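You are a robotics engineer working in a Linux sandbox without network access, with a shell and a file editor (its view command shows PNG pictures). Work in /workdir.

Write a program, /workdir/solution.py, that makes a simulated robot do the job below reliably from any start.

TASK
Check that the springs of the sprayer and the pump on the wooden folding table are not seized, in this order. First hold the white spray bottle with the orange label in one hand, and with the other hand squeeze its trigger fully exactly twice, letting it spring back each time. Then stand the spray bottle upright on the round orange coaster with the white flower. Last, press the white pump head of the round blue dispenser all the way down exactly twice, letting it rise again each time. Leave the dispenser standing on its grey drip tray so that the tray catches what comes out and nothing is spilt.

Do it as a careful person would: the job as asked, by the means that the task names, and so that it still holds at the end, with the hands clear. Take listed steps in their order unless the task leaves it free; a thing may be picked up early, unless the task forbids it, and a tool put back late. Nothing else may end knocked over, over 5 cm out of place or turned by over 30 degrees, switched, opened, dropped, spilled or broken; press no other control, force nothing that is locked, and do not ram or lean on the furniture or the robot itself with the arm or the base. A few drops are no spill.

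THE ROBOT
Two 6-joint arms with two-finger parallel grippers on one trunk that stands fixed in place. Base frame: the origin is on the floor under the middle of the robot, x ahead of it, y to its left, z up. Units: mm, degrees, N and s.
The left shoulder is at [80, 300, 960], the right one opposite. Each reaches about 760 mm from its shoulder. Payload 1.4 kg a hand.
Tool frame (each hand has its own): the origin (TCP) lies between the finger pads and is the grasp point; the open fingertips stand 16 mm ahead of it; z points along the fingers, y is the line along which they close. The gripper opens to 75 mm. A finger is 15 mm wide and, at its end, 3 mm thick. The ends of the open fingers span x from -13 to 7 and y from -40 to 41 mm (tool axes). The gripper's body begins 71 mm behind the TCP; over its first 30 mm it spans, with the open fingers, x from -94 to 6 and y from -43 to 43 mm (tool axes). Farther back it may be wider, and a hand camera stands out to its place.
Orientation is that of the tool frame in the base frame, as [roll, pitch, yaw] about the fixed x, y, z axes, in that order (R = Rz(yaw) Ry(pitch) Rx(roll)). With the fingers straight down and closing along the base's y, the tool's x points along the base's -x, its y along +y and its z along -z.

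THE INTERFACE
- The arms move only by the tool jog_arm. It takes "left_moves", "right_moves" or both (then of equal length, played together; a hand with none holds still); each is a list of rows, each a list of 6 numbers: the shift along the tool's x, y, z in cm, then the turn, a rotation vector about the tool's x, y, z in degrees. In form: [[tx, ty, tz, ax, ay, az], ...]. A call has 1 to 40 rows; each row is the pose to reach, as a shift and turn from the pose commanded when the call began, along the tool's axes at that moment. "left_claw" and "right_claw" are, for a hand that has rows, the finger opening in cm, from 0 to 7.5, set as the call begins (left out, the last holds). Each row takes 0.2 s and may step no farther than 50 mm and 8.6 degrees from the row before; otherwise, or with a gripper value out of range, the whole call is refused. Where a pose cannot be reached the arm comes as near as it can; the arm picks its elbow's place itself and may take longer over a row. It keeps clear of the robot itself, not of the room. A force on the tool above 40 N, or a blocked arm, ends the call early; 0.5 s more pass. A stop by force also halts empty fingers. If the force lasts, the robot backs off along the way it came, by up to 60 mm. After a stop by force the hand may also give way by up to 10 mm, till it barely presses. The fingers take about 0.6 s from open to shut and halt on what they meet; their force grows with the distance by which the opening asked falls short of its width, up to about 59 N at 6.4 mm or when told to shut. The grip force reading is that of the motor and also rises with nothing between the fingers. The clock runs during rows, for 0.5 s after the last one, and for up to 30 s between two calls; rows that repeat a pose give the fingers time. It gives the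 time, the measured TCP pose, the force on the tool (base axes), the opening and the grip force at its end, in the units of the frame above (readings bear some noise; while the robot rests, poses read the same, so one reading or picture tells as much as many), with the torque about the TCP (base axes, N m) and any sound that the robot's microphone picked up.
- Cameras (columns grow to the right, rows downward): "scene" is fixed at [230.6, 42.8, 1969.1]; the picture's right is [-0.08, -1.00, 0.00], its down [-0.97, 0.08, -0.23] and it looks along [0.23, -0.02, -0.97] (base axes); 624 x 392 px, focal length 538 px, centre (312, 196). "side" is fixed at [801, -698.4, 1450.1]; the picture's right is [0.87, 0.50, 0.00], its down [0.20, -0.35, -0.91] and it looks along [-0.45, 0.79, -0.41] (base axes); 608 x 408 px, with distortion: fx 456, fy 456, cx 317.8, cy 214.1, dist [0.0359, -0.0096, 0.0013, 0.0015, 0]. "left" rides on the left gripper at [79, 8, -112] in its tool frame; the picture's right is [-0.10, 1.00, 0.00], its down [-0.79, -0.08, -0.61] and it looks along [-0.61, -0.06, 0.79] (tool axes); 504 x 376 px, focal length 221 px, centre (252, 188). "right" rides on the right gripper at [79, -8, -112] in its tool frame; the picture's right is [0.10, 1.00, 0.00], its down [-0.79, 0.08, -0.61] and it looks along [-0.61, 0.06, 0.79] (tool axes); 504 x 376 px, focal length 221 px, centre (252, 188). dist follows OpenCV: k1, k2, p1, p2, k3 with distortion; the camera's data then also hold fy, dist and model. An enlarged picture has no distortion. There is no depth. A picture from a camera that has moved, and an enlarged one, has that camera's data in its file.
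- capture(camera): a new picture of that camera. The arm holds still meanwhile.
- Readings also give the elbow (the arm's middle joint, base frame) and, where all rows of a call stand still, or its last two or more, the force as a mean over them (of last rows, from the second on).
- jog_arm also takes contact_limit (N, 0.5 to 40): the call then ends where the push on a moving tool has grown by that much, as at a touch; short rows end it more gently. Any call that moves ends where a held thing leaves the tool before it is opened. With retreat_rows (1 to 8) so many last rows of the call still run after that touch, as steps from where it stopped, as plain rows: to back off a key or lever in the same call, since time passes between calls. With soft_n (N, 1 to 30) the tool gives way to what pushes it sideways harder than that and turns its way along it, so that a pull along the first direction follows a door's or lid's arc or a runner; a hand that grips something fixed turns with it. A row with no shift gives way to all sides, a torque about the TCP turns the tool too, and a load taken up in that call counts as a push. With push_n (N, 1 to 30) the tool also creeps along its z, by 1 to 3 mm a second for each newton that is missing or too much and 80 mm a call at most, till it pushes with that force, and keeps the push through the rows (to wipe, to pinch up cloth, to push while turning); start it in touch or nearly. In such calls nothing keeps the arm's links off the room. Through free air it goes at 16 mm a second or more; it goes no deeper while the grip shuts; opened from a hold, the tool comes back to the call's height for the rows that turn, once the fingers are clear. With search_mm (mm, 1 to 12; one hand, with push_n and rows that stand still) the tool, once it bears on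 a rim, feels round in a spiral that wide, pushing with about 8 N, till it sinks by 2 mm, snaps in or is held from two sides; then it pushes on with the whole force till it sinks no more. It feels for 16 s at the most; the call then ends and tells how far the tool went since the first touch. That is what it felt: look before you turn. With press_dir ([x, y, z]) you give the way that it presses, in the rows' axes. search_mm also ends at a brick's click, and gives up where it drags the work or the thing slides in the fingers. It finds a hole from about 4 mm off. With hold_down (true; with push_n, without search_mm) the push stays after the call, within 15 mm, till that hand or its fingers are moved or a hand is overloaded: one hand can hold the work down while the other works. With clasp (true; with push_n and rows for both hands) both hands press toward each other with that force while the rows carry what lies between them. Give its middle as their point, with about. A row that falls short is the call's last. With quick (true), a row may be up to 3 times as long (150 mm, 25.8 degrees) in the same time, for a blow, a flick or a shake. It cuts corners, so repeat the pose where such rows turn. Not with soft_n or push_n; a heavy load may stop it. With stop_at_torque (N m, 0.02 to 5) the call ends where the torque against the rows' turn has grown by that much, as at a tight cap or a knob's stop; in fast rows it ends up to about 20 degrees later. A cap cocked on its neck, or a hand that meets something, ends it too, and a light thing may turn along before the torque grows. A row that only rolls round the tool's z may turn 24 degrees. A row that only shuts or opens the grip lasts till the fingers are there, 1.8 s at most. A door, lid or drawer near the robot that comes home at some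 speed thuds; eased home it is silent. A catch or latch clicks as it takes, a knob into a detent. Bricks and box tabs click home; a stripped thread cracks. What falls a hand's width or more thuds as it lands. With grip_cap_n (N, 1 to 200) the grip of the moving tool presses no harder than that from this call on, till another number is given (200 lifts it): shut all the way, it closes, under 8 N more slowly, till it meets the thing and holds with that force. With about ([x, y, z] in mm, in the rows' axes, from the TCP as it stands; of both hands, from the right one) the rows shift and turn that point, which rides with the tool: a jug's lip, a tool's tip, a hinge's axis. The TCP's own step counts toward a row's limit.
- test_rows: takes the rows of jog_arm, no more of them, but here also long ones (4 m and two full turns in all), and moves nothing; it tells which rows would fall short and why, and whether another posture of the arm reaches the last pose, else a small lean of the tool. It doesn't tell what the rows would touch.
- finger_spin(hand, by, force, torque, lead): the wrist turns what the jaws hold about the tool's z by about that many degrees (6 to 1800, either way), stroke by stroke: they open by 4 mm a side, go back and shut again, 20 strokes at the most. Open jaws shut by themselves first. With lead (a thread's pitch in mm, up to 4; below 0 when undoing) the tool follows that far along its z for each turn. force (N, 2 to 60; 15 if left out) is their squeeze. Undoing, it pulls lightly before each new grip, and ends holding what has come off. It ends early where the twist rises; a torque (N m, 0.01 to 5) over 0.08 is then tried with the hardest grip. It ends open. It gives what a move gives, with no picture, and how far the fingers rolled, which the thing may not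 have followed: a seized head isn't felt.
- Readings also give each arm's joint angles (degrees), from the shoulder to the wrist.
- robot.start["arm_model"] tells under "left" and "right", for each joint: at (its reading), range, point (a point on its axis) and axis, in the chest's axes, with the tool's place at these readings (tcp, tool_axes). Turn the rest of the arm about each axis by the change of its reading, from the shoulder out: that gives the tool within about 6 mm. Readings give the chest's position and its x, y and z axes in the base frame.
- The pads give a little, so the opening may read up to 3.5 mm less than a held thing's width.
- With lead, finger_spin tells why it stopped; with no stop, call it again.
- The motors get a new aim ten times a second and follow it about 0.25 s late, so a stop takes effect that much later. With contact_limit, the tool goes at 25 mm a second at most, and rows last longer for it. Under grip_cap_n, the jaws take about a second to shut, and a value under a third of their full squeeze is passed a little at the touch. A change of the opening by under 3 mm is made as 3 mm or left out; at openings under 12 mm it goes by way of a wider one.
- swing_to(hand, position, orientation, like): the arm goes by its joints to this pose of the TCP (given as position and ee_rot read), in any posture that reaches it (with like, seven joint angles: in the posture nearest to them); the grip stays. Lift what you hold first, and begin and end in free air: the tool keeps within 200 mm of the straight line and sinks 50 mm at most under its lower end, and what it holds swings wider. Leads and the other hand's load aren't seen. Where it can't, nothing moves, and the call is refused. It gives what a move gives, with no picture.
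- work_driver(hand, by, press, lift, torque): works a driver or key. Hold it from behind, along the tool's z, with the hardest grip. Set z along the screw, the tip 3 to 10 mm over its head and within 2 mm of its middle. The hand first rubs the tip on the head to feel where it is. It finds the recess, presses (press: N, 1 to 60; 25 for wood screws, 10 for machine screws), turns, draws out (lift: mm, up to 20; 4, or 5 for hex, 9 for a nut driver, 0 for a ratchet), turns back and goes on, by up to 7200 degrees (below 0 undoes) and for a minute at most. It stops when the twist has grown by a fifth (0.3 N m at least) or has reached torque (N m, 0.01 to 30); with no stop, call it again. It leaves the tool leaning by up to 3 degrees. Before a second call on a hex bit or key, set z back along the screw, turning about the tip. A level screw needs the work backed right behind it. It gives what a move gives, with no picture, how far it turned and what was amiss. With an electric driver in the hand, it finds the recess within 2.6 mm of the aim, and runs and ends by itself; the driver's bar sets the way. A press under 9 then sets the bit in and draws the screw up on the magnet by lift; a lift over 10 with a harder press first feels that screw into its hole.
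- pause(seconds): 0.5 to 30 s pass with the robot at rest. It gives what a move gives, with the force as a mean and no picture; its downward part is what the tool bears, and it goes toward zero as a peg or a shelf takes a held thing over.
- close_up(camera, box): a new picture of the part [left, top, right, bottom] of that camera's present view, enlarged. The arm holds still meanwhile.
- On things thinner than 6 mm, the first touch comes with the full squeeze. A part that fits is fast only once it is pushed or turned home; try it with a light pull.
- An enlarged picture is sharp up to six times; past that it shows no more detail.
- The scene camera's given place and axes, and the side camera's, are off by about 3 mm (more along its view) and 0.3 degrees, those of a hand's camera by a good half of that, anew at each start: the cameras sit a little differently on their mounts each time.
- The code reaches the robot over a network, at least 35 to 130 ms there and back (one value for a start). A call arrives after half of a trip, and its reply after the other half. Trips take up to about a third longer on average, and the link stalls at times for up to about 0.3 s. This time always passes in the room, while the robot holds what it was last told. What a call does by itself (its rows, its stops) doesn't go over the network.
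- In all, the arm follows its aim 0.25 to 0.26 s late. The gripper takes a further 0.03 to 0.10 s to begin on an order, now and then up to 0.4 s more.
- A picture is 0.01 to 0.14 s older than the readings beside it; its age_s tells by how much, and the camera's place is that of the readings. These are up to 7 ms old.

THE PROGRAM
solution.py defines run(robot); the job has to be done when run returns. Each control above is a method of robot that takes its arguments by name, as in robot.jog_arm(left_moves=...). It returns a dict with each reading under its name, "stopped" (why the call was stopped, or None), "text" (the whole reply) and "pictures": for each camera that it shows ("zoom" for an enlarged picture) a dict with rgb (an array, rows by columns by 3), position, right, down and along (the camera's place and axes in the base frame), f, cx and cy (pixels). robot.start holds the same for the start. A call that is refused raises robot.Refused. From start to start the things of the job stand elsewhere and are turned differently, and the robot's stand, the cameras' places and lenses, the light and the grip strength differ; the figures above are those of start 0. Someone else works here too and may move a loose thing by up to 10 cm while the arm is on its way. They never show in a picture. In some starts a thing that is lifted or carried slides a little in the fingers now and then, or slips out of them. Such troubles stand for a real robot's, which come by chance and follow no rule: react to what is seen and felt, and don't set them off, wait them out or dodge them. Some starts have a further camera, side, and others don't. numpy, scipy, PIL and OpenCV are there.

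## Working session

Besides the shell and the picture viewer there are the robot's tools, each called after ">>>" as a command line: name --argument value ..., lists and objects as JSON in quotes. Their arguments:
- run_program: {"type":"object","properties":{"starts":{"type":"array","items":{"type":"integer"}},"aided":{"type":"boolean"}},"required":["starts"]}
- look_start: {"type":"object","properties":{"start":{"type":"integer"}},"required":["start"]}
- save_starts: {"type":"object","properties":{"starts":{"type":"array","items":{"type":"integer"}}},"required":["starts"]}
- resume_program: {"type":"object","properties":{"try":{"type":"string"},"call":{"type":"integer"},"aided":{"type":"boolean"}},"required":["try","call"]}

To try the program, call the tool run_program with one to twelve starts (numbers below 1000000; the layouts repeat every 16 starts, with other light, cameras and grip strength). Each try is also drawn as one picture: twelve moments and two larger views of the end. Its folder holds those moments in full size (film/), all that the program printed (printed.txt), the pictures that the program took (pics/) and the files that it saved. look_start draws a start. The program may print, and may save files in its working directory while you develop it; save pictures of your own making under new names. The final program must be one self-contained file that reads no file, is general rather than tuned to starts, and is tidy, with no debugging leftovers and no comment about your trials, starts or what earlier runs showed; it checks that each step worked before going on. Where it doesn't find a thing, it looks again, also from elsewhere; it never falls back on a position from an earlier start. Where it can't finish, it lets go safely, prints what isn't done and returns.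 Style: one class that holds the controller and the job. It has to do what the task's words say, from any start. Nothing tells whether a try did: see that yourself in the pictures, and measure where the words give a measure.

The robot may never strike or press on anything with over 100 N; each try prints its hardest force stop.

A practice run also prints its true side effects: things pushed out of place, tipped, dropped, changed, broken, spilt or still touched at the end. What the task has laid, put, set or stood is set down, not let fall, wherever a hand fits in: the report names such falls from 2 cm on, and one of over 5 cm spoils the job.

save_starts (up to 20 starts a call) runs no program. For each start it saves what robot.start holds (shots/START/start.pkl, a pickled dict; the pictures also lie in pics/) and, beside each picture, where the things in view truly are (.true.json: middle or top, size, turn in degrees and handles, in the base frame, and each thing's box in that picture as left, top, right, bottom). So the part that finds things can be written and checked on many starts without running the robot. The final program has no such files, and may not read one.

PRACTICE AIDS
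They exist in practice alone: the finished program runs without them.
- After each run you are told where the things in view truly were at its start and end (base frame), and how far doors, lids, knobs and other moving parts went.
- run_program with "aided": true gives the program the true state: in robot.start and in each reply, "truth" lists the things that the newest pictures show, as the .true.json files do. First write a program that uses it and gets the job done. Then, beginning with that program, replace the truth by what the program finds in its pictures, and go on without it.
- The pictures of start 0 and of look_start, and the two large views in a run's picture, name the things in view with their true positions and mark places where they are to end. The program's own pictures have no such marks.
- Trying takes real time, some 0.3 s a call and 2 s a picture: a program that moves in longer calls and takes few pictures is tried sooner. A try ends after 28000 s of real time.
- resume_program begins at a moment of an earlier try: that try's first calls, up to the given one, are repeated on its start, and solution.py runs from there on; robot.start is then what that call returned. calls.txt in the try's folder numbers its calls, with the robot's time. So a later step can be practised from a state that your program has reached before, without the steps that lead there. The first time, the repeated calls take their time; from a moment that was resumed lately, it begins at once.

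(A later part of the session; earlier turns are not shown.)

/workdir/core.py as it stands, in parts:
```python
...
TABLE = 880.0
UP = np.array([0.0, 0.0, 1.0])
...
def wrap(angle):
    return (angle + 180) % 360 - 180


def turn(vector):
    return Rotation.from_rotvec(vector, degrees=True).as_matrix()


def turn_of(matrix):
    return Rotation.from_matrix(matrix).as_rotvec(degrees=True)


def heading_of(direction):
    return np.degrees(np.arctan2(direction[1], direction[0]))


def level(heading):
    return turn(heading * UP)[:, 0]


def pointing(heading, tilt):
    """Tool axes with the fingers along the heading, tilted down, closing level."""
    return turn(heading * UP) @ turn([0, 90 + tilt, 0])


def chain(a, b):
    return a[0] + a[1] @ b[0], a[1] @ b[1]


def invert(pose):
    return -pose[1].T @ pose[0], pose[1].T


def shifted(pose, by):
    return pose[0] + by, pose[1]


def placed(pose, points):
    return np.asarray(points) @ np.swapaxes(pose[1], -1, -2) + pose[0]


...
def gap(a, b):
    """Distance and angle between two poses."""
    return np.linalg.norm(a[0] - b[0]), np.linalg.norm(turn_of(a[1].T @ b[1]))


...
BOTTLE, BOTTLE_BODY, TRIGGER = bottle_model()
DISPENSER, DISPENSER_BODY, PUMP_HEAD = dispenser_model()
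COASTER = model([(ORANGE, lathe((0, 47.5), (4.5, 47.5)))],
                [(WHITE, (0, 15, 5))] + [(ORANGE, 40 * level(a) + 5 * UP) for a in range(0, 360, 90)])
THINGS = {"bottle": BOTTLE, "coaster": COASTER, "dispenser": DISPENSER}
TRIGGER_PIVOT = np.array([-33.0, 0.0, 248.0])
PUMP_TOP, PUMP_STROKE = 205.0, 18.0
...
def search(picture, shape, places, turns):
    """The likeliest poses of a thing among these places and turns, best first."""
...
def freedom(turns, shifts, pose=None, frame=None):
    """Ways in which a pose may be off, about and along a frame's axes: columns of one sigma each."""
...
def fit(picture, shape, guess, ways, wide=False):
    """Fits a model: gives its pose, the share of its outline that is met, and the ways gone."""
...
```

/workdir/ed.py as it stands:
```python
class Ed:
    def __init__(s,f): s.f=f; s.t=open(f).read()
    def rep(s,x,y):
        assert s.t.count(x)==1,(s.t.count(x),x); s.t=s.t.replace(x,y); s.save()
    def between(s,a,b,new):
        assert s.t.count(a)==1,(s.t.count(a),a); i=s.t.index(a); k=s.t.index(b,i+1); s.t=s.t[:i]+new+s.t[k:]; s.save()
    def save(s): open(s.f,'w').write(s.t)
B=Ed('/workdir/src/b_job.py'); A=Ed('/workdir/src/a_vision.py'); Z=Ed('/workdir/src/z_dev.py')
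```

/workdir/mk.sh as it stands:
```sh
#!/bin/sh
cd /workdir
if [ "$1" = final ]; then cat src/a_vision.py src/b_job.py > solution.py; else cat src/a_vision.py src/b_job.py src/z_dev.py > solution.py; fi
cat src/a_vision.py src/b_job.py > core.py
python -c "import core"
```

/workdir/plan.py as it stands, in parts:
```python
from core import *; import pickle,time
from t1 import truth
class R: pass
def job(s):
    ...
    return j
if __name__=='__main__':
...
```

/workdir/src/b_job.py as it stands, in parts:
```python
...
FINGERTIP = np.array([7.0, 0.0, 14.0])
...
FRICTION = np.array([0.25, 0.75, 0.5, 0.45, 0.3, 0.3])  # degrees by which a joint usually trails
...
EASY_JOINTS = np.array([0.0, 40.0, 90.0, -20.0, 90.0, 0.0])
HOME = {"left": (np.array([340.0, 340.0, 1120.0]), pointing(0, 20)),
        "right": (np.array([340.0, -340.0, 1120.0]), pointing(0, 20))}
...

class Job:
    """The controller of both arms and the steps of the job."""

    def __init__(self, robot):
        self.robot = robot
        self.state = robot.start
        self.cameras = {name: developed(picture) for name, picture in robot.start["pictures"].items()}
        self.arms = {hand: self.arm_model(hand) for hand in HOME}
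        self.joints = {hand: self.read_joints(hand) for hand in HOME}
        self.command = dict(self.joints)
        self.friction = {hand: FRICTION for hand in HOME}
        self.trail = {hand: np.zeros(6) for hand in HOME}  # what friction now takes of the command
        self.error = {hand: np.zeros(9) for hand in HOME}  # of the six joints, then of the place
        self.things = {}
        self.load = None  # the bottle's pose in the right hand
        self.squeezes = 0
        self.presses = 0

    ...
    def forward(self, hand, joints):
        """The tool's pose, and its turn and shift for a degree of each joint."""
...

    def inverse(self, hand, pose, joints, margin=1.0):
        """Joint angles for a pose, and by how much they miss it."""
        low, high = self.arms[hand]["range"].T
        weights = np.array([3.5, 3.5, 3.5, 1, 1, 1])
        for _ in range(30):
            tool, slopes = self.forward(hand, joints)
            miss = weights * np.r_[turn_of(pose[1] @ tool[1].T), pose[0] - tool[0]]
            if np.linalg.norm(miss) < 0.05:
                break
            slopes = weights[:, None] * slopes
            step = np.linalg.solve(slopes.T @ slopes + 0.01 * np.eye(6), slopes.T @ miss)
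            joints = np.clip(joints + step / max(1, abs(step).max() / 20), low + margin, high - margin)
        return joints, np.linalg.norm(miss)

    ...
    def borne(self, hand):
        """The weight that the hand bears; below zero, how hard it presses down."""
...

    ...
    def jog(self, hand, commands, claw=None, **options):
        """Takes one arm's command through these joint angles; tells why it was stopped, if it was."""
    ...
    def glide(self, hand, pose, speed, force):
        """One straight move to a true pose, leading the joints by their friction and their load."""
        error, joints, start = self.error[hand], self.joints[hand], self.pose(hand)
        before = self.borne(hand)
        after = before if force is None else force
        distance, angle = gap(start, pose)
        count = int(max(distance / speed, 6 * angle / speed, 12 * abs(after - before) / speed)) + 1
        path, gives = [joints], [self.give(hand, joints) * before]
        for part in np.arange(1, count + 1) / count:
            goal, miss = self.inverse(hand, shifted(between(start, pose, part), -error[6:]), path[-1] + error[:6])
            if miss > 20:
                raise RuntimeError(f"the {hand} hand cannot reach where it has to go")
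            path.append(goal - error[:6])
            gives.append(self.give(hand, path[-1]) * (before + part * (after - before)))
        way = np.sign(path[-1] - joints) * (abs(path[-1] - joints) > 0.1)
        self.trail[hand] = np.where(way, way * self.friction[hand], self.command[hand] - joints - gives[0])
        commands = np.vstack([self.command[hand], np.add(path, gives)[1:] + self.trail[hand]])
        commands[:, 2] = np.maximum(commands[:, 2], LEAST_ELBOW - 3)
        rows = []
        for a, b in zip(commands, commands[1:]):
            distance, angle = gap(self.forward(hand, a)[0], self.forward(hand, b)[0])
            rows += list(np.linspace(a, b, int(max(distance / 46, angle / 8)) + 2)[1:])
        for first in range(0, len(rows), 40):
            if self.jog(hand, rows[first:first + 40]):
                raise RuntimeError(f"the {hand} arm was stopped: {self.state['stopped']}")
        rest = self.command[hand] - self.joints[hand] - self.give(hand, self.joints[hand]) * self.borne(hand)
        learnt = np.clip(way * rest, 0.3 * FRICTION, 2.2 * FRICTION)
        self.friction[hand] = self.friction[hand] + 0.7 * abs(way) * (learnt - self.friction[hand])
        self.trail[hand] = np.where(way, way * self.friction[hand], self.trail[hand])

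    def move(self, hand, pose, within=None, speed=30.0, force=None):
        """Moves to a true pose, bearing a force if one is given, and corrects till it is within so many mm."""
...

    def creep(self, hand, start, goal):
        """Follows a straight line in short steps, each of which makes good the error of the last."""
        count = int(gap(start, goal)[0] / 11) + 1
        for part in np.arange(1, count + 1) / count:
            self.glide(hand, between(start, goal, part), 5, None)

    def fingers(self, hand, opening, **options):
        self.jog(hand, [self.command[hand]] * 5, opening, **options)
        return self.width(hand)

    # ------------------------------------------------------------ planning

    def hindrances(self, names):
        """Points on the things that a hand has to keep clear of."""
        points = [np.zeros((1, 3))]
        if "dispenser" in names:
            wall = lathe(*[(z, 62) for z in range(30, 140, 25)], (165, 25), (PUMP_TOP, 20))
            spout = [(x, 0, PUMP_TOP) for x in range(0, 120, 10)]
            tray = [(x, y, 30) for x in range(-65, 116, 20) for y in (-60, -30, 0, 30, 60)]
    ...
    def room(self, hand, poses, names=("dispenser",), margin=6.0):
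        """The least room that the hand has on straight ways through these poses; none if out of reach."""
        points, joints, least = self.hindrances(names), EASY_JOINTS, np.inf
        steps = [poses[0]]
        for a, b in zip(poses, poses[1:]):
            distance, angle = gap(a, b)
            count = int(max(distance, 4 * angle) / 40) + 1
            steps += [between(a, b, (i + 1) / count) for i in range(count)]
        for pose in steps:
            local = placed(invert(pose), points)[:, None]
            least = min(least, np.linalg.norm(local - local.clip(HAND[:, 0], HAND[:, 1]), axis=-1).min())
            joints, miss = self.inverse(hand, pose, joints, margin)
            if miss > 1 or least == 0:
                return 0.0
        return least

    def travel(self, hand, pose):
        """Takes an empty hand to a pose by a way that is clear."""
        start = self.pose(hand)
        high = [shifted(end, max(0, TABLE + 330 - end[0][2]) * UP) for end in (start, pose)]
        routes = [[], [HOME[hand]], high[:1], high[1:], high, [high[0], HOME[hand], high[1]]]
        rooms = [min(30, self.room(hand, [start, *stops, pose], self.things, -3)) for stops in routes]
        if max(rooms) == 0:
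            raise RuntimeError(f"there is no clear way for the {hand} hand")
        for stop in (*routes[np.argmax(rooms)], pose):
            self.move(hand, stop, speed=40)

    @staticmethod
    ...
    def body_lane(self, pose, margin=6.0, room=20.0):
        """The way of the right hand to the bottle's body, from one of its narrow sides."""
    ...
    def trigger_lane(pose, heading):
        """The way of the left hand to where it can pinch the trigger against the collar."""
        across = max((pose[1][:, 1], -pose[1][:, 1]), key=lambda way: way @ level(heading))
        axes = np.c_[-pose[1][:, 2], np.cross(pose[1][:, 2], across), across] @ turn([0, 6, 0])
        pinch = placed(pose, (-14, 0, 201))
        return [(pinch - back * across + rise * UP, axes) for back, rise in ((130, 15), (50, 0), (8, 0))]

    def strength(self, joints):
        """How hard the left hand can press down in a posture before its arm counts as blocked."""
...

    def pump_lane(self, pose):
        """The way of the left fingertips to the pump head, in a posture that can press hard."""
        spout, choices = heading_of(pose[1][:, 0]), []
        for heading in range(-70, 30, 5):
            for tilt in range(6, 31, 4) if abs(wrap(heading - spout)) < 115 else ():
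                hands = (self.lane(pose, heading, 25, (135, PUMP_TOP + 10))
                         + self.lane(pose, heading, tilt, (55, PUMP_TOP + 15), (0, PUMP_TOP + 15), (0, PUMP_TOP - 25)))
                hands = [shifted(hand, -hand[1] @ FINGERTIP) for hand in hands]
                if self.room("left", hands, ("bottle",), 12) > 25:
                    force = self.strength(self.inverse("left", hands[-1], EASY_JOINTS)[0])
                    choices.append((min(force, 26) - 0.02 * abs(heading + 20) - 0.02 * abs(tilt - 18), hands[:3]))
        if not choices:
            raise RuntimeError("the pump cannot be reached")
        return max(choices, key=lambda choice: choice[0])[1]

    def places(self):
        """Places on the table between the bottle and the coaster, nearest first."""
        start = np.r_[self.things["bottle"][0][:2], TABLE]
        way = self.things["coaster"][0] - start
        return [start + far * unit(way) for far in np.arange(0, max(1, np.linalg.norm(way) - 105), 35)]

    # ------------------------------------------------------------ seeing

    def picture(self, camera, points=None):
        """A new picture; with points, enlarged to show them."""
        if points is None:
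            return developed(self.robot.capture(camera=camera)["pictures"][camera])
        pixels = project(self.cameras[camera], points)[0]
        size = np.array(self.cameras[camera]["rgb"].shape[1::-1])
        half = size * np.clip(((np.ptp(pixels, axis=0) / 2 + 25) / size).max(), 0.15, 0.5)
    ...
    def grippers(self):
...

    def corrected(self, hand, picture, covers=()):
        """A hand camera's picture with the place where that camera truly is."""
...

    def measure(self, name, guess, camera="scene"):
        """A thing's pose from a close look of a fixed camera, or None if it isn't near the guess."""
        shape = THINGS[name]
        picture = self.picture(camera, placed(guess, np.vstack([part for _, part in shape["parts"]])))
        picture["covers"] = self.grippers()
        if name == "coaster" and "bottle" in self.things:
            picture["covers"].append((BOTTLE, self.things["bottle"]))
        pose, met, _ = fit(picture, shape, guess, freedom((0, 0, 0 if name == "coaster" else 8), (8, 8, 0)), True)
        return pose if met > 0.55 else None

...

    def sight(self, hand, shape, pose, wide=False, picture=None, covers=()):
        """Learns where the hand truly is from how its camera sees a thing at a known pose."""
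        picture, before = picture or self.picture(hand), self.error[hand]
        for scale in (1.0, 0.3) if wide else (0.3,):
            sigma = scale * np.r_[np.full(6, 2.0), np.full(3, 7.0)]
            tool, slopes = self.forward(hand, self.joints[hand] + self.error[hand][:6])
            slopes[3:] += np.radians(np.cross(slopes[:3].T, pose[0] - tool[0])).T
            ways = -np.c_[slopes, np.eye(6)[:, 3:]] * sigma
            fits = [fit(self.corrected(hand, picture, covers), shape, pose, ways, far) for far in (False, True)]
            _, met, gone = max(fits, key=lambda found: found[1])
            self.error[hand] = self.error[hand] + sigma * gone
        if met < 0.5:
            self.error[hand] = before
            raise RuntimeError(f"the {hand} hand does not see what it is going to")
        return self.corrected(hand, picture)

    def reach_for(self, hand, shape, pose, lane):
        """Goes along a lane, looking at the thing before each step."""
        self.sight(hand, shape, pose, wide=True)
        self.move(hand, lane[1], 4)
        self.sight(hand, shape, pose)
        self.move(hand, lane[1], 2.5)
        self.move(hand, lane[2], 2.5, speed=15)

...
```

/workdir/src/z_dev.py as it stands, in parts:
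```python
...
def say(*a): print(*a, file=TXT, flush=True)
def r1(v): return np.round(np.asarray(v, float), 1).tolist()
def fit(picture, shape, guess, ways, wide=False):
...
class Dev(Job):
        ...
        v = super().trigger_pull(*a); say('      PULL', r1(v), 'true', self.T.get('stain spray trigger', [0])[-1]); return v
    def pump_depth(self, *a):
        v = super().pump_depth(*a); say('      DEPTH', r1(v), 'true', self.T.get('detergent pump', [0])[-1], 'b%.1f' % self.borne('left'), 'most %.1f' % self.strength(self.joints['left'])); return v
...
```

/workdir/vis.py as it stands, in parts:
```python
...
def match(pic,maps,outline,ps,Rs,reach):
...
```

```bash
cd /workdir && cp src/b_job.py src/b_job_v2.py.txt && python - <<'E'
from ed import *
B.between('HOME = {','\n\nclass Job','''NO_ERROR = np.zeros(9)  # of an arm's six joints, then of its place
HOME = {"left": (np.array([340.0, 340.0, 1120.0]), pointing(0, 20)),
        "right": (np.array([340.0, -340.0, 1120.0]), pointing(0, 20))}
LOOKOUT = {"left": (np.array([330.0, 400.0, 1130.0]), pointing(-40, 65)),
           "right": (np.array([330.0, -400.0, 1130.0]), pointing(40, 65))}
OPEN = 7.5
CARRY = 18.0  # height at which the bottle travels, so that it stays upright if it slips
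STEPS = 12  # steps of the job that may be begun, repeated ones included
''')
B.between('        self.error = {hand: np.zeros(9)','        self.squeezes = 0','''        self.error = {hand: NO_ERROR for hand in HOME}
        self.things = {}
        self.load = None  # the bottle's pose in the right hand
        self.opening = OPEN  # that frees the right hand from the bottle
''')
B.between('    def inverse(','        low, high','''    def inverse(self, hand, pose, joints, margin=1.0, error=NO_ERROR):
        """Joint readings for a pose, and by how much they miss it."""
''')
B.rep('''            tool, slopes = self.forward(hand, joints)
            miss = weights * np.r_[turn_of(pose[1] @ tool[1].T), pose[0] - tool[0]]''','''            tool, slopes = self.forward(hand, joints + error[:6])
            miss = weights * np.r_[turn_of(pose[1] @ tool[1].T), pose[0] - error[6:] - tool[0]]''')
B.rep("        error, joints, start = self.error[hand], self.joints[hand], self.pose(hand)\n","        joints, start = self.joints[hand], self.pose(hand)\n")
B.rep("self.inverse(hand, shifted(between(start, pose, part), -error[6:]), path[-1] + error[:6])","self.inverse(hand, between(start, pose, part), path[-1], error=self.error[hand])")
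B.rep("path.append(goal - error[:6])","path.append(goal)")
B.rep("joints, miss = self.inverse(hand, pose, joints, margin)","joints, miss = self.inverse(hand, pose, joints, margin, self.error[hand])")
B.between('    def fingers(','    # ------------------------------------------------------------ planning','''    def fingers(self, hand, opening, aside=np.zeros(3), **options):
        """Sets the opening while the hand goes along by a little; gives the width that the fingers reach."""
        joints = self.joints[hand]
        change = self.inverse(hand, shifted(self.forward(hand, joints)[0], aside), joints, -7)[0] - joints
        self.jog(hand, [self.command[hand] + change] * 5, opening, **options)
        return self.width(hand)

    def relax(self, hand):
        """In free air, a lead beyond friction is an error in the count of the command."""
        if abs(self.command[hand] - self.joints[hand]).max() > 2.5:
            self.command[hand] = self.joints[hand] + self.trail[hand].clip(-FRICTION, FRICTION)

''')
B.rep('''            self.move(hand, stop, speed=40)
''','''            self.move(hand, stop, speed=40, force=0)
            self.relax(hand)
''')
B.rep("((130, 15), (50, 0), (8, 0))","((130, 15), (62, 0), (8, 0))")
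B.between('    def pump_lane(','    # ------------------------------------------------------------ seeing','''    def pump_lane(self, pose):
        """The way of the left fingertips to the pump head, in a posture that can press hard."""
        spout, choices = heading_of(pose[1][:, 0]), []
        spot = shifted(pose, -8 * level(spout))  # a press behind the middle keeps the spout over the tray
        stations = (60, PUMP_TOP + 15), (0, PUMP_TOP + 15), (0, PUMP_TOP - 25)
        for heading in range(-70, 30, 5):
            for tilt in range(6, 31, 4) if abs(wrap(heading - spout)) < 115 else ():
                tips = self.lane(spot, heading, 25, (135, PUMP_TOP + 10)) + self.lane(spot, heading, tilt, *stations)
                hands = [shifted(tip, -tip[1] @ FINGERTIP) for tip in tips]
                if self.room("left", hands, ("bottle",), 12) > 25:
                    force = self.strength(self.inverse("left", hands[-1], EASY_JOINTS)[0])
                    choices.append((min(force, 26) - 0.02 * abs(heading + 20) - 0.02 * abs(tilt - 18), hands[:3]))
        if not choices:
            raise RuntimeError("the pump cannot be reached")
        return max(choices, key=lambda choice: choice[0])[1]

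    def places(self):
        """Free places on the table for the bottle, the nearest first."""
        bottle, coaster, dispenser = (self.things[name][0] for name in THINGS)
        places = np.array([(bottle[0] - back, bottle[1] + left, TABLE)
                           for back in range(0, 161, 20) for left in range(-150, 151, 30)])
        apart = np.linalg.norm((places[:, None] - self.hindrances(("dispenser",)))[..., :2], axis=-1).min(1)
        nearest = min(bottle[0], coaster[0] + 20, dispenser[0] - 85)
        free = ((apart > 80) & (np.linalg.norm(places - coaster, axis=1) > 105) & (places[:, 0] >= nearest)
                & ((places[:, 0] <= dispenser[0]) | (places[:, 1] >= bottle[1])))
        return sorted(places[free], key=lambda place: np.linalg.norm(place - bottle))

''')
B.between('    def measure(','    def sight(','''    def look(self, camera, points=None):
        """A picture from any camera; a fixed one enlarges the points."""
        if camera in HOME:
            return self.corrected(camera, self.picture(camera))
        return dict(self.picture(camera, points), covers=self.grippers())

    def measure(self, name, guess, camera):
        """A thing's pose from a close look, or None if it isn't near the guess."""
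        points = placed(guess, np.vstack([part for _, part in THINGS[name]["parts"]]))
        picture = self.look(camera, points)
        if name == "coaster" and "bottle" in self.things:
            picture["covers"].append((BOTTLE, self.things["bottle"]))
        ways = freedom((0, 0, 0), (12, 12, 0)) if name == "coaster" else freedom((0, 0, 8), (8, 8, 0))
        pose, met, _ = fit(picture, THINGS[name], guess, ways, True)
        return pose if met > 0.55 else None

    def locate(self, name, cameras=("scene", "side")):
        """Looks for a thing where it was last, then all over the table; None if it isn't seen."""
        grid = np.stack(np.meshgrid(np.arange(340, 900, 7.0), np.arange(-650, 500, 7.0), TABLE), -1).reshape(-1, 3)
        turns = [turn(angle * UP) for angle in range(0, 360, 360 if name == "coaster" else 15)]
        for everywhere in (False, True) if name in self.things else (True,):
            for camera in (camera for camera in cameras if camera in self.cameras):
                guesses = search(self.look(camera), THINGS[name], grid, turns) if everywhere else [self.things[name]]
                for guess in guesses[:2]:
                    pose = self.measure(name, guess, camera)
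                    if pose is not None:
                        return pose
        return None

    def find(self, name):
        """Finds a thing while the hands are at home, if need be with the arms aside and with their cameras."""
        pose = self.locate(name)
        if pose is None:
            for hand in HOME:
                self.travel(hand, LOOKOUT[hand])
            pose = self.locate(name) or self.locate(name, HOME)
            for hand in HOME:
                self.travel(hand, HOME[hand])
        if pose is None:
            raise RuntimeError(f"the {name} is not to be seen")
        self.things[name] = pose

    def confirm(self, name):
        """Makes sure that a thing has not gone elsewhere."""
        pose = self.locate(name)
        if pose is not None and max(np.divide(gap(self.things[name], pose), (14, 6))) > 1:
            self.things[name] = pose
            raise RuntimeError(f"the {name} has been moved")

''')
i=B.t.index('    def reach_for(')
B.t=B.t[:i]+'''    def enter(self, hand, shape, pose, lane):
        """Goes from the middle of a lane to its end, and tries again if the hand misses that."""
        for _ in range(3):
            self.creep(hand, lane[1], lane[2])
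            if gap(self.pose(hand), lane[2])[0] < 5:
                return
            self.creep(hand, lane[2], lane[1])
            self.sight(hand, shape, pose)
        raise RuntimeError(f"the {hand} hand does not get to its place")

    def withdraw(self, hand):
        """Backs an empty hand straight away from what it is at, and takes it home."""
        start = self.pose(hand)
        if self.room(hand, [start], self.things, -7) < 25:
            self.move(hand, shifted(start, 4 * UP - 95 * level(self.heading(hand))), speed=15, force=0)
        self.travel(hand, HOME[hand])

    # ------------------------------------------------------------ the bottle

    def held(self):
        return chain(self.pose("right"), self.load)

    def upright(self, place, heading):
        """The held bottle's pose, upright at a place, when the hand has this heading."""
        return place, turn((heading - self.heading("right") + heading_of(self.held()[1][:, 0])) * UP)

    def carry(self, pose, within=None, speed=20.0, force=None):
        self.move("right", chain(pose, invert(self.load)), within, speed, force)

    def look_in_hand(self):
        """Sees how the bottle now sits in the right hand."""
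        picture = self.picture("right")
        ways = freedom((1, 4, 1), (5, 1, 5), self.held(), self.pose("right"))
        pose, met, _ = fit(self.corrected("right", picture), BOTTLE, self.held(), ways, True)
        if met < 0.5 or self.width("right") < 20:
            raise RuntimeError("the bottle is not in the right hand as it was")
        self.things["bottle"], self.load = pose, chain(invert(self.pose("right")), pose)
        return picture

    def grasp(self, lane, opening, low, high):
        """Takes the bottle at the end of a lane, where it is between low and high thick, and lifts it."""
        pose, self.opening = self.things["bottle"], opening
        self.fingers("right", opening)
        self.travel("right", lane[0])
        self.confirm("bottle")
        self.sight("right", BOTTLE, pose, wide=True)
        self.move("right", lane[1], speed=15)
        self.sight("right", BOTTLE, pose)
        self.enter("right", BOTTLE, pose, lane)
        if not low < self.fingers("right", 0, grip_cap_n=35) < high:
            raise RuntimeError("the right hand missed the bottle")
        self.sight("right", BOTTLE, pose)
        self.load = chain(invert(self.pose("right")), pose)
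        self.carry(shifted(pose, CARRY * UP), 6, force=6.5)
        self.look_in_hand()

    def set_down(self, pose):
        """Lowers the bottle, hands its weight over and lets go."""
        self.carry(pose, speed=8)
        weight = self.borne("right")
        for part in (0.65, 0.3, 0):
            place = np.r_[pose[0][:2], min(pose[0][2], self.held()[0][2])]
            self.carry((place, pose[1]), force=part * weight)
        self.things["bottle"], self.load = (np.r_[self.held()[0][:2], pose[0][2]], pose[1]), None
        self.fingers("right", self.opening)

    def turn_bottle(self):
        """Takes the bottle by its neck and stands it so that its body can be gripped."""
        pose = self.things["bottle"]
        heading = min((wrap(heading_of(pose[1][:, 1]) + side) for side in (0, 180)), key=lambda a: abs(a - 20))
        stations = (130, 205), (66, 192), (5, 192)
        lane = self.lane(pose, heading, 10, *stations)
        if self.room("right", lane, margin=0) < 10:
            raise RuntimeError("the bottle cannot be reached")
        self.grasp(lane, 5.0, 20, 38)
        for place in self.places():
            for angle in sorted(range(-90, 91, 10), key=abs):
                goal = place, turn(angle * UP) @ pose[1]
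                way_out = self.lane(goal, heading + angle, 10, *stations)
                if self.body_lane(goal, 16, 35) and self.room("right", way_out, margin=10) > 20:
                    self.carry(shifted(goal, CARRY * UP))
                    self.look_in_hand()
                    self.set_down(goal)
                    return
        raise RuntimeError("there is no place to turn the bottle in")

    def present_bottle(self):
        """Holds the bottle where the left hand can get at its trigger; gives that hand's heading."""
        for place in self.places():
            for heading in (55, 45, 65, 35, 75, 25):
                pose = self.upright(place + CARRY * UP, heading)
                if (self.room("right", [chain(pose, invert(self.load))], margin=8) > 25
                        and self.room("left", self.trigger_lane(pose, heading - 90), margin=12) > 35):
                    self.carry(pose, 8)
                    return heading - 90
        raise RuntimeError("there is no place where both hands reach the bottle")

    def trigger_pull(self, pose):
        """By how many degrees the left camera sees the trigger pulled."""
        picture = self.sight("left", BOTTLE_BODY, pose)
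        picture["covers"].append((BOTTLE_BODY, pose))
        pivot = chain(pose, (TRIGGER_PIVOT, np.eye(3)))
        halfway = chain(pivot, chain((np.zeros(3), turn([0, -10, 0])), (-TRIGGER_PIVOT, np.eye(3))))
        return 10 - 10 * fit(picture, TRIGGER, halfway, freedom((0, 10, 0), (0, 0, 0), halfway, pivot), True)[2][0]

    def squeeze(self, pose):
        """Pinches the trigger against the collar, with the hand following it halfway, and lets it go."""
        follow = 8 * pose[1][:, 0]
        width = self.fingers("left", 0, follow, grip_cap_n=42)
        self.fingers("left", OPEN, -follow)
        if not 36 < width < 56:
            raise RuntimeError("the trigger was not pulled all the way")
        self.squeezes += 1

    def work_trigger(self):
        heading = self.present_bottle()
        self.look_in_hand()
        lane = self.trigger_lane(self.held(), heading)
        self.fingers("left", OPEN)
        self.travel("left", lane[0])
        self.sight("left", BOTTLE, self.held(), wide=True)
        self.move("left", lane[1], speed=15)
        while True:
            self.look_in_hand()
            pose = self.held()
            lane = self.trigger_lane(pose, heading)
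            if self.trigger_pull(pose) > 6:
                raise RuntimeError("the trigger has not sprung back")
            if self.squeezes == 2:
                break
            self.enter("left", BOTTLE_BODY, pose, lane)
            self.squeeze(pose)
            self.creep("left", lane[2], lane[1])
        self.move("left", lane[0])
        self.travel("left", HOME["left"])

    def stand_bottle(self):
        coaster, start = self.things["coaster"], self.held()
        goal = self.upright(coaster[0] + 5 * UP, heading_of(coaster[0] - self.arms["right"]["points"][0]))
        self.carry(shifted(goal, 15 * UP), 8, 25)
        picture = self.look_in_hand()
        try:
            self.sight("right", COASTER, coaster, True, picture, [(BOTTLE, self.held())])
        except RuntimeError:
            self.carry(start)
            raise
        self.carry(shifted(goal, 10 * UP), 5)
        self.set_down(goal)

    def on_coaster(self):
        return np.linalg.norm((self.things["bottle"][0] - self.things["coaster"][0])[:2]) < 20

    def work_bottle(self):
        lane = self.body_lane(self.things["bottle"])
        if lane is None:
            self.turn_bottle()
            return
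        self.grasp(lane, OPEN, 48, 64)
        if self.squeezes < 2:
            self.work_trigger()
        self.stand_bottle()

    # ------------------------------------------------------------ the pump

    def head_is_up(self, pose):
        picture = self.sight("left", DISPENSER, pose)
        up, down = (fit(picture, PUMP_HEAD, shifted(pose, -depth * UP), freedom((0, 0, 1.5), (1, 1, 1)))[1]
                    for depth in (0, PUMP_STROKE))
        return up > min(0.6, down)

    def pump_depth(self, pose):
        """How far below the top of the risen head the left camera sees the fingertips."""
        unloaded = self.error["left"]
        self.sight("left", DISPENSER_BODY, pose, wide=True)
        height = placed(self.pose("left"), FINGERTIP)[2]
        self.error["left"] = unloaded
        return pose[0][2] + PUMP_TOP - height

    def press(self, pose, above):
        """Presses the head down in one brisk stroke, drawing it a little away from the spout."""
        bottom = shifted(above, -36 * UP - 5 * pose[1][:, 0])
        most = min(26, self.strength(self.joints["left"]))
        self.relax("left")
        self.move("left", shifted(above, -13 * UP), speed=4, force=0)
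        self.presses += 1
        try:
            self.move("left", bottom, speed=60, force=-min(19.5, most))
            depth = self.pump_depth(pose)
            if depth < PUMP_STROKE - 2:
                self.move("left", bottom, force=-most)
                depth = self.pump_depth(pose)
        finally:
            self.move("left", shifted(above, 5 * UP), force=0)
        if not PUMP_STROKE - 4 < depth < PUMP_STROKE + 8:
            self.presses -= 1
            raise RuntimeError("the pump head has not gone all the way down")

    def work_pump(self):
        pose = self.things["dispenser"]
        self.error["left"] = np.r_[self.error["left"][:6], 0, 0, 0]
        lane = self.pump_lane(pose)
        self.fingers("left", 0)
        self.travel("left", lane[0])
        self.confirm("dispenser")
        self.sight("left", DISPENSER, pose, wide=True)
        while True:
            self.move("left", lane[1], speed=15)
            if not self.head_is_up(pose):
                raise RuntimeError("the pump head has not risen")
            if self.presses == 2:
                break
            self.enter("left", DISPENSER, pose, lane)
            self.press(pose, lane[2])
        self.move("left", lane[0])

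    # ------------------------------------------------------------ the whole job

    def clear_hands(self):
        """Stands down what is still held and takes both hands home."""
        for hand in HOME:
            if hand == "right" and self.load is not None and self.width(hand) > 20:
                self.set_down(self.upright(np.r_[self.held()[0][:2], TABLE], self.heading(hand)))
            if gap(self.pose(hand), HOME[hand])[0] > 40:
                if hand == "right" and self.width(hand) < 10 * self.opening - 5:
                    self.load = None
                    self.fingers(hand, self.opening)
                self.withdraw(hand)

    def undone(self):
        parts = {"squeezing the trigger twice": self.squeezes == 2,
                 "standing the bottle on the coaster": len(self.things) == len(THINGS) and self.on_coaster(),
                 "pressing the pump twice": self.presses == 2}
        return [part for part, done in parts.items() if not done]

    def run(self):
        for hand in HOME:
            self.move(hand, shifted(self.pose(hand), (-10, 0, 110)), speed=40)
            self.move(hand, HOME[hand], speed=45)
        for _ in range(STEPS):
            try:
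                self.clear_hands()
                for name in THINGS:
                    self.find(name)
                if self.squeezes < 2 or not self.on_coaster():
                    self.work_bottle()
                elif self.presses < 2:
                    self.work_pump()
                else:
                    print("The job is done.")
                    return
            except (RuntimeError, self.robot.Refused) as trouble:
                print(f"Trying again: {trouble}.")
        self.clear_hands()
        print("Not done:", ", ".join(self.undone()) or "the last check")


def run(robot):
    Job(robot).run()
'''
B.save()
Z.rep("def pump_depth(self, *a):","def head_is_up(self, *a):\n        v = super().head_is_up(*a); say('      UP', v, 'true', self.T.get('detergent pump', [0])[-1]); return v\n    def clear_hands(self):\n        say('=== CLEAR'); super().clear_hands()\n    def pump_depth(self, *a):")
Z.rep("def r1(v)","_print = print\ndef print(*a, **k):\n    _print(*a, **k)\n    if 'file' not in k: _print('!!!', *a, file=TXT, flush=True)\ndef r1(v)")
E
./mk.sh && cat > t8.py <<'E'
from plan import *
for s in range(16):
    j=job(s); t=time.time(); pose=j.things['bottle']; l=j.body_lane(pose); txt=''
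    if l is None:
        heading = min((wrap(heading_of(pose[1][:, 1]) + side) for side in (0, 180)), key=lambda a: abs(a - 20))
        st=(130, 205), (66, 192), (5, 192); txt='neck room %.0f'%j.room('right',j.lane(pose,heading,10,*st),margin=0)
        def f():
          for place in j.places():
            for angle in sorted(range(-90, 91, 10), key=abs):
                goal = place, turn(angle * UP) @ pose[1]
                if j.body_lane(goal, 16, 35) and j.room("right", j.lane(goal, heading + angle, 10, *st), margin=10) > 20: return goal,angle
        g,a=f(); txt+=' turn %d shift %s'%(a,(g[0]-pose[0])[:2]); j.things['bottle']=pose=g; l=j.body_lane(g)
    j.joints['right']=j.inverse('right',l[2],EASY_JOINTS)[0]; j.load=chain(invert(j.pose('right')),pose)
    res=[]; j.carry=lambda p,*a:res.append(p)
    try: h=j.present_bottle(); txt+=' present %d %s'%(h+90,(res[0][0]-pose[0])[:2])
    except RuntimeError as e: txt+=str(e)
    c=j.things['coaster']; g=j.upright(c[0]+20*UP,heading_of(c[0]-j.arms['right']['points'][0]))
    print(s,txt,'carry room %.0f'%j.room('right',[chain(p,invert(j.load)) for p in (res[0],g)],margin=2),len(j.places()),round(time.time()-t,1))
for h in HOME: print(j.inverse(h,LOOKOUT[h],EASY_JOINTS), j.room(h,[HOME[h],LOOKOUT[h]]))
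print(j.arms['left']['range'].T)
E
python t8.py
```

```text
0  present 55 [0. 0.] carry room 123 31 0.0
1 neck room 90 turn -30 shift [0. 0.] present 55 [0. 0.] carry room 122 51 0.2
2  present 45 [0. 0.] carry room 118 21 0.0
3  present 65 [0. 0.] carry room 81 12 0.0
4  present 55 [0. 0.] carry room 132 6 0.0
5  present 55 [  0. -30.] carry room 74 1 0.0
6  present 65 [-60. -30.] carry room 82 14 0.0
7  present 55 [0. 0.] carry room 137 22 0.0
8 neck room 132 turn -60 shift [0. 0.] present 55 [0. 0.] carry room 111 14 0.2
9  present 55 [0. 0.] carry room 122 28 0.0
10 neck room 44 turn -20 shift [-20.   0.] present 75 [0. 0.] carry room 88 22 0.4
11  present 55 [0. 0.] carry room 143 8 0.0
12 neck room 119 turn -10 shift [0. 0.] present 55 [0. 0.] carry room 164 27 0.1
13  present 65 [0. 0.] carry room 75 35 0.0
14 neck room 122 turn 30 shift [0. 0.] present 55 [0. 0.] carry room 100 3 0.1
15  present 75 [0. 0.] carry room 110 15 0.0
(array([-25.88150438,   9.74968181,  53.25770538,  87.        ,
        67.30792373, -63.70245497]), np.float64(105.56606932200201)) 0.0
(array([-25.81939846,   9.68567506,  53.3594355 ,  87.        ,
        67.32563581, -63.62902374]), np.float64(105.25493553747202)) 0.0
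[[-148.  -88.   22.  -88.    2. -118.]
 [ 173.  118.  175.   88.  178.  118.]]
```

```bash
cd /workdir && python - <<'E'
from ed import *
B.between('        places = np.array([(bottle[0] - back','    # ------------------------------------------------------------ seeing','''        places = np.array([(bottle[0] - back, bottle[1] + left, TABLE)
                           for back in range(0, 161, 20) for left in range(-160, 161, 20)])
        places = places[(places[:, 0] >= min(bottle[0], coaster[0] + 20, dispenser[0] - 85))
                        & ((places[:, 0] <= dispenser[0]) | (places[:, 1] >= bottle[1]))]
        apart = np.linalg.norm((places[:, None] - self.hindrances(("dispenser",)))[..., :2], axis=-1).min(1)
        crowding = np.maximum(0, 80 - apart) + np.maximum(0, 105 - np.linalg.norm(places - coaster, axis=1))
        order = np.argsort(np.linalg.norm(places - bottle, axis=1) + 20 * crowding)
        return places[order[apart[order] > 65]]

''')
E
./mk.sh; python t8.py | head -16 | cut -c1-100 | sed -n '5,7p;15p'; python - <<'E'
from plan import *
j=job(0)
for x,y,z,h,t in ((330,480,1100,20,60),(360,420,1100,0,55),(380,420,1080,-15,55),(340,440,1060,-25,50),(300,480,1080,-10,45),(330,480,1080,-20,40)):
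    p=(np.array([x,y,z],float),pointing(h,t)); q,m=j.inverse('left',p,EASY_JOINTS); print(x,y,z,h,t,q.round(),round(m,1),j.room('left',[HOME['left'],p],()))
E
```

```text
4  present 55 [0. 0.] carry room 132 13 0.0
5  present 65 [  0. -20.] carry room 72 33 0.0
6  present 65 [-60. -20.] carry room 73 39 0.0
14 neck room 122 turn 30 shift [0. 0.] present 55 [0. 0.] carry room 100 11 0.1
330 480 1100 20 60 [-36.  -1.  79.  72.  82. -14.] 0.0 1119.6804391087023
360 420 1100 0 55 [-27.  -5.  85.  68.  75. -22.] 0.0 1119.6804391087023
380 420 1080 -15 55 [-27.   1.  84.  68.  67. -37.] 0.0 1119.6804391087023
340 440 1060 -25 50 [-39.  -4.  93.  70.  55. -57.] 0.0 1119.6804391087023
300 480 1080 -10 45 [-52. -10.  96.  68.  52. -53.] 0.0 1119.6804391087023
330 480 1080 -20 40 [-50.  -3.  92.  70.  44. -61.] 0.0 1119.6804391087023
```

```bash
cd /workdir && python - <<'E'
from ed import *
B.between('LOOKOUT = {','OPEN = 7.5','''LOOKOUT = {"left": (np.array([340.0, 440.0, 1090.0]), pointing(-25, 50)),
           "right": (np.array([340.0, -440.0, 1090.0]), pointing(25, 50))}
''')
E
./mk.sh; cat > sm.py <<'E'
import sys,glob,re,os
for d in sorted(glob.glob('runs/'+sys.argv[1]+'*'),key=lambda s:int(s.split('start')[1])):
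    if not os.path.exists(d+'/dev.txt'): print(d,'no log'); continue
    t=open(d+'/dev.txt').read(); L=t.splitlines()
    trig=[l.split()[-1] for l in L if 'TRUE stain spray trigger' in l]; pump=[l.split()[-1] for l in L if 'TRUE detergent pump' in l]
    W=[re.search(r' w (\S+) (\S+)',l).groups() for l in L if 'fingers<squeeze' in l][::2]
    last=lambda k:([re.search(r'\[(.*)\]',l).group(1) for l in L if 'TRUE '+k+' [' in l] or ['0,0'])[-1]
    b,c=eval(last('stain spray')),eval(last('orange felt co'))
    T=[l.split()[1] for l in L if re.match(r' *\d+ +[\d.]+ [LR] ',l)]
    print(d[5:],'t',T[-1],'trig',' '.join(trig),'w',' '.join(a for a,_ in W),'| pull',' '.join(l.split()[1] for l in L if 'PULL' in l),'| pump',' '.join(pump),'dep',' '.join(l.split()[1] for l in L if 'DEPTH' in l),'| off',round(b[0]-c[0]),round(b[1]-c[1]),'tilt',b[-1])
    for l in L:
        if l.startswith('!!!') and 'job is done' not in l or 'Error' in l: print('     ',l[:150])
    m={}
    for l in L:
        r=re.search(r'fit#(\d+) (\w+) met (\S+)',l)
        if r: k=(r.group(2),r.group(1)); m[k]=max(m.get(k,0),float(r.group(3)))
    print('      low:',' '.join(f'{k[0][:7]}#{k[1]}={v}' for k,v in m.items() if v<0.6 and k[0]!='trigger_pull'))
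E
```

```text
(no output)
```

>>> run_program --starts '[0,1,2,8]' --aided true

```text
start 0: the program ran to its end; ended at 128 s after 115 calls; force stops 0; side effects: none; picture: runs/020_start0/film.png
truly, at the start (base frame, mm): stain spray middle [613.0, -52.0, 1015.0], turned 73.0 degrees; stain spray trigger middle [602.0, -87.0, 1105.0], turned to -0.0 degrees (shut 0.0, open 20.0); orange felt coaster with transfer middle [433.0, -88.0, 882.0], turned -79.0 degrees; detergent pump middle [570.0, 189.0, 1076.0], slid to -0.0 (shut 0.0, open 18.0); odds and ends tray middle [570.0, 187.0, 895.0], turned 90.0 degrees; detergent dispenser middle [570.0, 212.0, 980.0], turned 0.0 degrees; blue washcloth middle [493.0, -552.0, 883.0], its own corners [[386.0, -455.0, 883.0], [394.0, -653.0, 883.0], [593.0, -645.0, 884.0], [585.0, -448.0, 884.0]], 100% lying open; stain kit drawer middle [597.0, 410.0, 750.0], slid to 0.0 (shut 0.0, open 336.0); kitchen scale tare button middle [664.0, -273.0, 899.0], slid to -0.0 (shut 0.0, open 2.0); spare pacs drawer middle [597.0, -470.0, 750.0], slid to 0.0 (shut 0.0, open 336.0); stain brush middle [670.0, 352.0, 897.0], turned -80.0 degrees; sponge middle [670.0, 482.0, 896.0]; sock drawer middle [597.0, -30.0, 750.0], slid to -0.0 (shut 0.0, open 336.0)
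truly, at the end (base frame, mm): stain spray middle [439.0, -86.0, 1020.0], turned 30.0 degrees; stain spray trigger middle [407.0, -104.0, 1110.0], turned to -0.0 degrees (shut 0.0, open 20.0); orange felt coaster with transfer middle [433.0, -88.0, 882.0], turned -79.0 degrees; detergent pump middle [570.0, 189.0, 1076.0], slid to -0.0 (shut 0.0, open 18.0); detergent dispenser middle [570.0, 212.0, 980.0], turned 0.0 degrees; blue washcloth middle [493.0, -552.0, 883.0], its own corners [[386.0, -455.0, 883.0], [394.0, -653.0, 883.0], [593.0, -645.0, 884.0], [585.0, -448.0, 884.0]], 100% lying open; odds and ends tray middle [570.0, 187.0, 895.0], turned 90.0 degrees; stain brush middle [670.0, 352.0, 897.0], turned -80.0 degrees; kitchen scale tare button middle [664.0, -273.0, 899.0], slid to -0.0 (shut 0.0, open 2.0); sponge middle [670.0, 482.0, 896.0]
truly, parts that move: stain spray trigger turns from 0 (shut) to 20 (open) degrees: -0 at the start, -0 to 20 on the way, -0 at the end; detergent pump slides from 0 (shut) to 18 (open) mm: -0 at the start, -0 to 18 on the way, -0 at the end; stain kit drawer slides from 0 (shut) to 336 (open) mm: 0 at the start, 0 to 0 on the way, 0 at the end; kitchen scale tare button slides from 0 (shut) to 2 (open) mm: -0 at the start, -0 to -0 on the way, -0 at the end; spare pacs drawer slides from 0 (shut) to 336 (open) mm: 0 at the start, 0 to 0 on the way, 0 at the end; sock drawer slides from 0 (shut) to 336 (open) mm: -0 at the start, -0 to -0 on the way, -0 at the end; clothes peg leg turns from 0 (shut) to 22 (open) degrees: -0 at the start, -0 to -0 on the way, -0 at the end; clothes peg leg turns from 0 (shut) to 22 (open) degrees: -0 at the start, -0 to -0 on the way, -0 at the end
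The job is done.

start 1: the program ran to its end; ended at 236 s after 203 calls; force stops 0; side effects: none; picture: runs/020_start1/film.png
truly, at the start (base frame, mm): stain spray middle [634.0, -95.0, 1015.0], turned 94.0 degrees; stain spray trigger middle [637.0, -132.0, 1105.0], turned to -0.0 degrees (shut 0.0, open 20.0); orange felt coaster with transfer middle [491.0, -368.0, 882.0], turned -165.0 degrees; detergent pump middle [620.0, 144.0, 1076.0], slid to -0.0 (shut 0.0, open 18.0); detergent dispenser middle [620.0, 167.0, 980.0], turned 0.0 degrees; odds and ends tray middle [620.0, 142.0, 895.0], turned 90.0 degrees; stain kit drawer middle [647.0, 360.0, 750.0], slid to 0.0 (shut 0.0, open 336.0); kitchen scale tare button middle [714.0, -318.0, 899.0], slid to -0.0 (shut 0.0, open 2.0); stain brush middle [720.0, 307.0, 897.0], turned -80.0 degrees; blue washcloth middle [543.0, -602.0, 883.0], its own corners [[436.0, -505.0, 883.0], [444.0, -703.0, 883.0], [643.0, -695.0, 884.0], [635.0, -498.0, 884.0]], 100% lying open; sponge middle [720.0, 437.0, 896.0]; spare pacs drawer middle [647.0, -520.0, 750.0], slid to 0.0 (shut 0.0, open 336.0); sock drawer middle [647.0, -80.0, 750.0], slid to -0.0 (shut 0.0, open 336.0); kitchen scale middle [800.0, -263.0, 889.0], turned -90.0 degrees; brass door key middle [835.0, 345.0, 881.0], turned -70.0 degrees
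truly, at the end (base frame, mm): stain spray middle [496.0, -368.0, 1020.0], turned -9.0 degrees; stain spray trigger middle [460.0, -363.0, 1110.0], turned to -0.0 degrees (shut 0.0, open 20.0); orange felt coaster with transfer middle [491.0, -368.0, 882.0], turned -165.0 degrees; detergent pump middle [620.0, 144.0, 1076.0], slid to -0.0 (shut 0.0, open 18.0); detergent dispenser middle [620.0, 167.0, 980.0], turned 0.0 degrees; blue washcloth middle [543.0, -602.0, 883.0], its own corners [[436.0, -505.0, 883.0], [444.0, -703.0, 883.0], [643.0, -695.0, 884.0], [635.0, -498.0, 884.0]], 100% lying open; odds and ends tray middle [620.0, 142.0, 895.0], turned 90.0 degrees; kitchen scale tare button middle [714.0, -318.0, 899.0], slid to -0.0 (shut 0.0, open 2.0); stain brush middle [720.0, 307.0, 897.0], turned -80.0 degrees
truly, parts that move: stain spray trigger turns from 0 (shut) to 20 (open) degrees: -0 at the start, -0 to 20 on the way, -0 at the end; detergent pump slides from 0 (shut) to 18 (open) mm: -0 at the start, -0 to 18 on the way, -0 at the end; stain kit drawer slides from 0 (shut) to 336 (open) mm: 0 at the start, 0 to 0 on the way, 0 at the end; kitchen scale tare button slides from 0 (shut) to 2 (open) mm: -0 at the start, -0 to -0 on the way, -0 at the end; spare pacs drawer slides from 0 (shut) to 336 (open) mm: 0 at the start, 0 to 0 on the way, 0 at the end; sock drawer slides from 0 (shut) to 336 (open) mm: -0 at the start, -0 to -0 on the way, -0 at the end; clothes peg leg turns from 0 (shut) to 22 (open) degrees: -0 at the start, -0 to -0 on the way, -0 at the end; clothes peg leg turns from 0 (shut) to 22 (open) degrees: -0 at the start, -0 to -0 on the way, -0 at the end
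Trying again: the bottle is not in the right hand as it was.
Trying again: the bottle is not in the right hand as it was.
The job is done.

start 2: the program ran to its end; ended at 160 s after 131 calls; force stops 0; side effects: none; picture: runs/020_start2/film.png
truly, at the start (base frame, mm): stain spray middle [637.0, -140.0, 1015.0], turned 51.0 degrees; stain spray trigger middle [614.0, -168.0, 1105.0], turned to -0.0 degrees (shut 0.0, open 20.0); orange felt coaster with transfer middle [627.0, -390.0, 882.0], turned 11.0 degrees; detergent pump middle [670.0, 101.0, 1076.0], slid to -0.0 (shut 0.0, open 18.0); stain kit drawer middle [697.0, 360.0, 750.0], slid to 0.0 (shut 0.0, open 336.0); detergent dispenser middle [670.0, 124.0, 980.0], turned 0.0 degrees; odds and ends tray middle [670.0, 99.0, 895.0], turned 90.0 degrees; blue washcloth middle [593.0, -602.0, 883.0], its own corners [[486.0, -505.0, 883.0], [494.0, -703.0, 883.0], [693.0, -695.0, 884.0], [685.0, -498.0, 884.0]], 100% lying open; kitchen scale tare button middle [764.0, -361.0, 899.0], slid to -0.0 (shut 0.0, open 2.0); stain brush middle [770.0, 264.0, 897.0], turned -80.0 degrees; sponge middle [770.0, 394.0, 896.0]; sock drawer middle [697.0, -80.0, 750.0], slid to -0.0 (shut 0.0, open 336.0); spare pacs drawer middle [697.0, -520.0, 750.0], slid to 0.0 (shut 0.0, open 336.0)
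truly, at the end (base frame, mm): stain spray middle [634.0, -388.0, 1020.0], turned -11.0 degrees; stain spray trigger middle [598.0, -381.0, 1110.0], turned to -0.0 degrees (shut 0.0, open 20.0); orange felt coaster with transfer middle [627.0, -390.0, 882.0], turned 11.0 degrees; detergent pump middle [670.0, 101.0, 1076.0], slid to -0.0 (shut 0.0, open 18.0); detergent dispenser middle [670.0, 124.0, 980.0], turned 0.0 degrees; blue washcloth middle [593.0, -602.0, 883.0], its own corners [[486.0, -505.0, 883.0], [494.0, -703.0, 883.0], [693.0, -695.0, 884.0], [685.0, -498.0, 884.0]], 100% lying open
truly, parts that move: stain spray trigger turns from 0 (shut) to 20 (open) degrees: -0 at the start, -0 to 20 on the way, -0 at the end; detergent pump slides from 0 (shut) to 18 (open) mm: -0 at the start, -0 to 18 on the way, -0 at the end; stain kit drawer slides from 0 (shut) to 336 (open) mm: 0 at the start, 0 to 0 on the way, 0 at the end; kitchen scale tare button slides from 0 (shut) to 2 (open) mm: -0 at the start, -0 to -0 on the way, -0 at the end; sock drawer slides from 0 (shut) to 336 (open) mm: -0 at the start, -0 to -0 on the way, -0 at the end; spare pacs drawer slides from 0 (shut) to 336 (open) mm: 0 at the start, 0 to 0 on the way, 0 at the end; clothes peg leg turns from 0 (shut) to 22 (open) degrees: -0 at the start, -0 to -0 on the way, -0 at the end; clothes peg leg turns from 0 (shut) to 22 (open) degrees: -0 at the start, -0 to -0 on the way, -0 at the end
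The job is done.

start 8: the program ran to its end; ended at 373 s after 318 calls; force stops 0; side effects: none; picture: runs/020_start8/film.png
truly, at the start (base frame, mm): stain spray middle [638.0, 5.0, 1015.0], turned 135.0 degrees; stain spray trigger middle [663.0, -21.0, 1105.0], turned to -0.0 degrees (shut 0.0, open 20.0); orange felt coaster with transfer middle [585.0, -251.0, 882.0], turned -31.0 degrees; detergent pump middle [720.0, 217.0, 1076.0], slid to -0.0 (shut 0.0, open 18.0); blue washcloth middle [643.0, -502.0, 883.0], its own corners [[536.0, -405.0, 883.0], [544.0, -603.0, 883.0], [743.0, -595.0, 884.0], [735.0, -398.0, 884.0]], 100% lying open; odds and ends tray middle [720.0, 215.0, 895.0], turned 90.0 degrees; detergent dispenser middle [720.0, 240.0, 980.0], turned 0.0 degrees; spare pacs drawer middle [747.0, -420.0, 750.0], slid to 0.0 (shut 0.0, open 336.0); stain kit drawer middle [747.0, 460.0, 750.0], slid to 0.0 (shut 0.0, open 336.0); kitchen scale tare button middle [814.0, -245.0, 899.0], slid to -0.0 (shut 0.0, open 2.0); stain brush middle [820.0, 380.0, 897.0], turned -80.0 degrees
truly, at the end (base frame, mm): stain spray middle [594.0, -250.0, 1020.0], turned -173.0 degrees; stain spray trigger middle [630.0, -246.0, 1110.0], turned to -0.0 degrees (shut 0.0, open 20.0); orange felt coaster with transfer middle [585.0, -251.0, 882.0], turned -31.0 degrees; detergent pump middle [720.0, 217.0, 1076.0], slid to -0.0 (shut 0.0, open 18.0); detergent dispenser middle [720.0, 240.0, 980.0], turned 0.0 degrees; blue washcloth middle [643.0, -502.0, 883.0], its own corners [[536.0, -405.0, 883.0], [544.0, -603.0, 883.0], [743.0, -595.0, 884.0], [735.0, -398.0, 884.0]], 100% lying open
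truly, parts that move: stain spray trigger turns from 0 (shut) to 20 (open) degrees: -0 at the start, -0 to 20 on the way, -0 at the end; detergent pump slides from 0 (shut) to 18 (open) mm: -0 at the start, -0 to 18 on the way, -0 at the end; spare pacs drawer slides from 0 (shut) to 336 (open) mm: 0 at the start, 0 to 0 on the way, 0 at the end; stain kit drawer slides from 0 (shut) to 336 (open) mm: 0 at the start, 0 to 0 on the way, 0 at the end; kitchen scale tare button slides from 0 (shut) to 2 (open) mm: -0 at the start, -0 to -0 on the way, -0 at the end; sock drawer slides from 0 (shut) to 336 (open) mm: -0 at the start, -0 to -0 on the way, -0 at the end
Trying again: the right hand cannot reach where it has to go.
Trying again: the right hand cannot reach where it has to go.
Trying again: the right hand cannot reach where it has to go.
Trying again: the right hand cannot reach where it has to go.
Trying again: the right hand does not get to its place.
The job is done.
```

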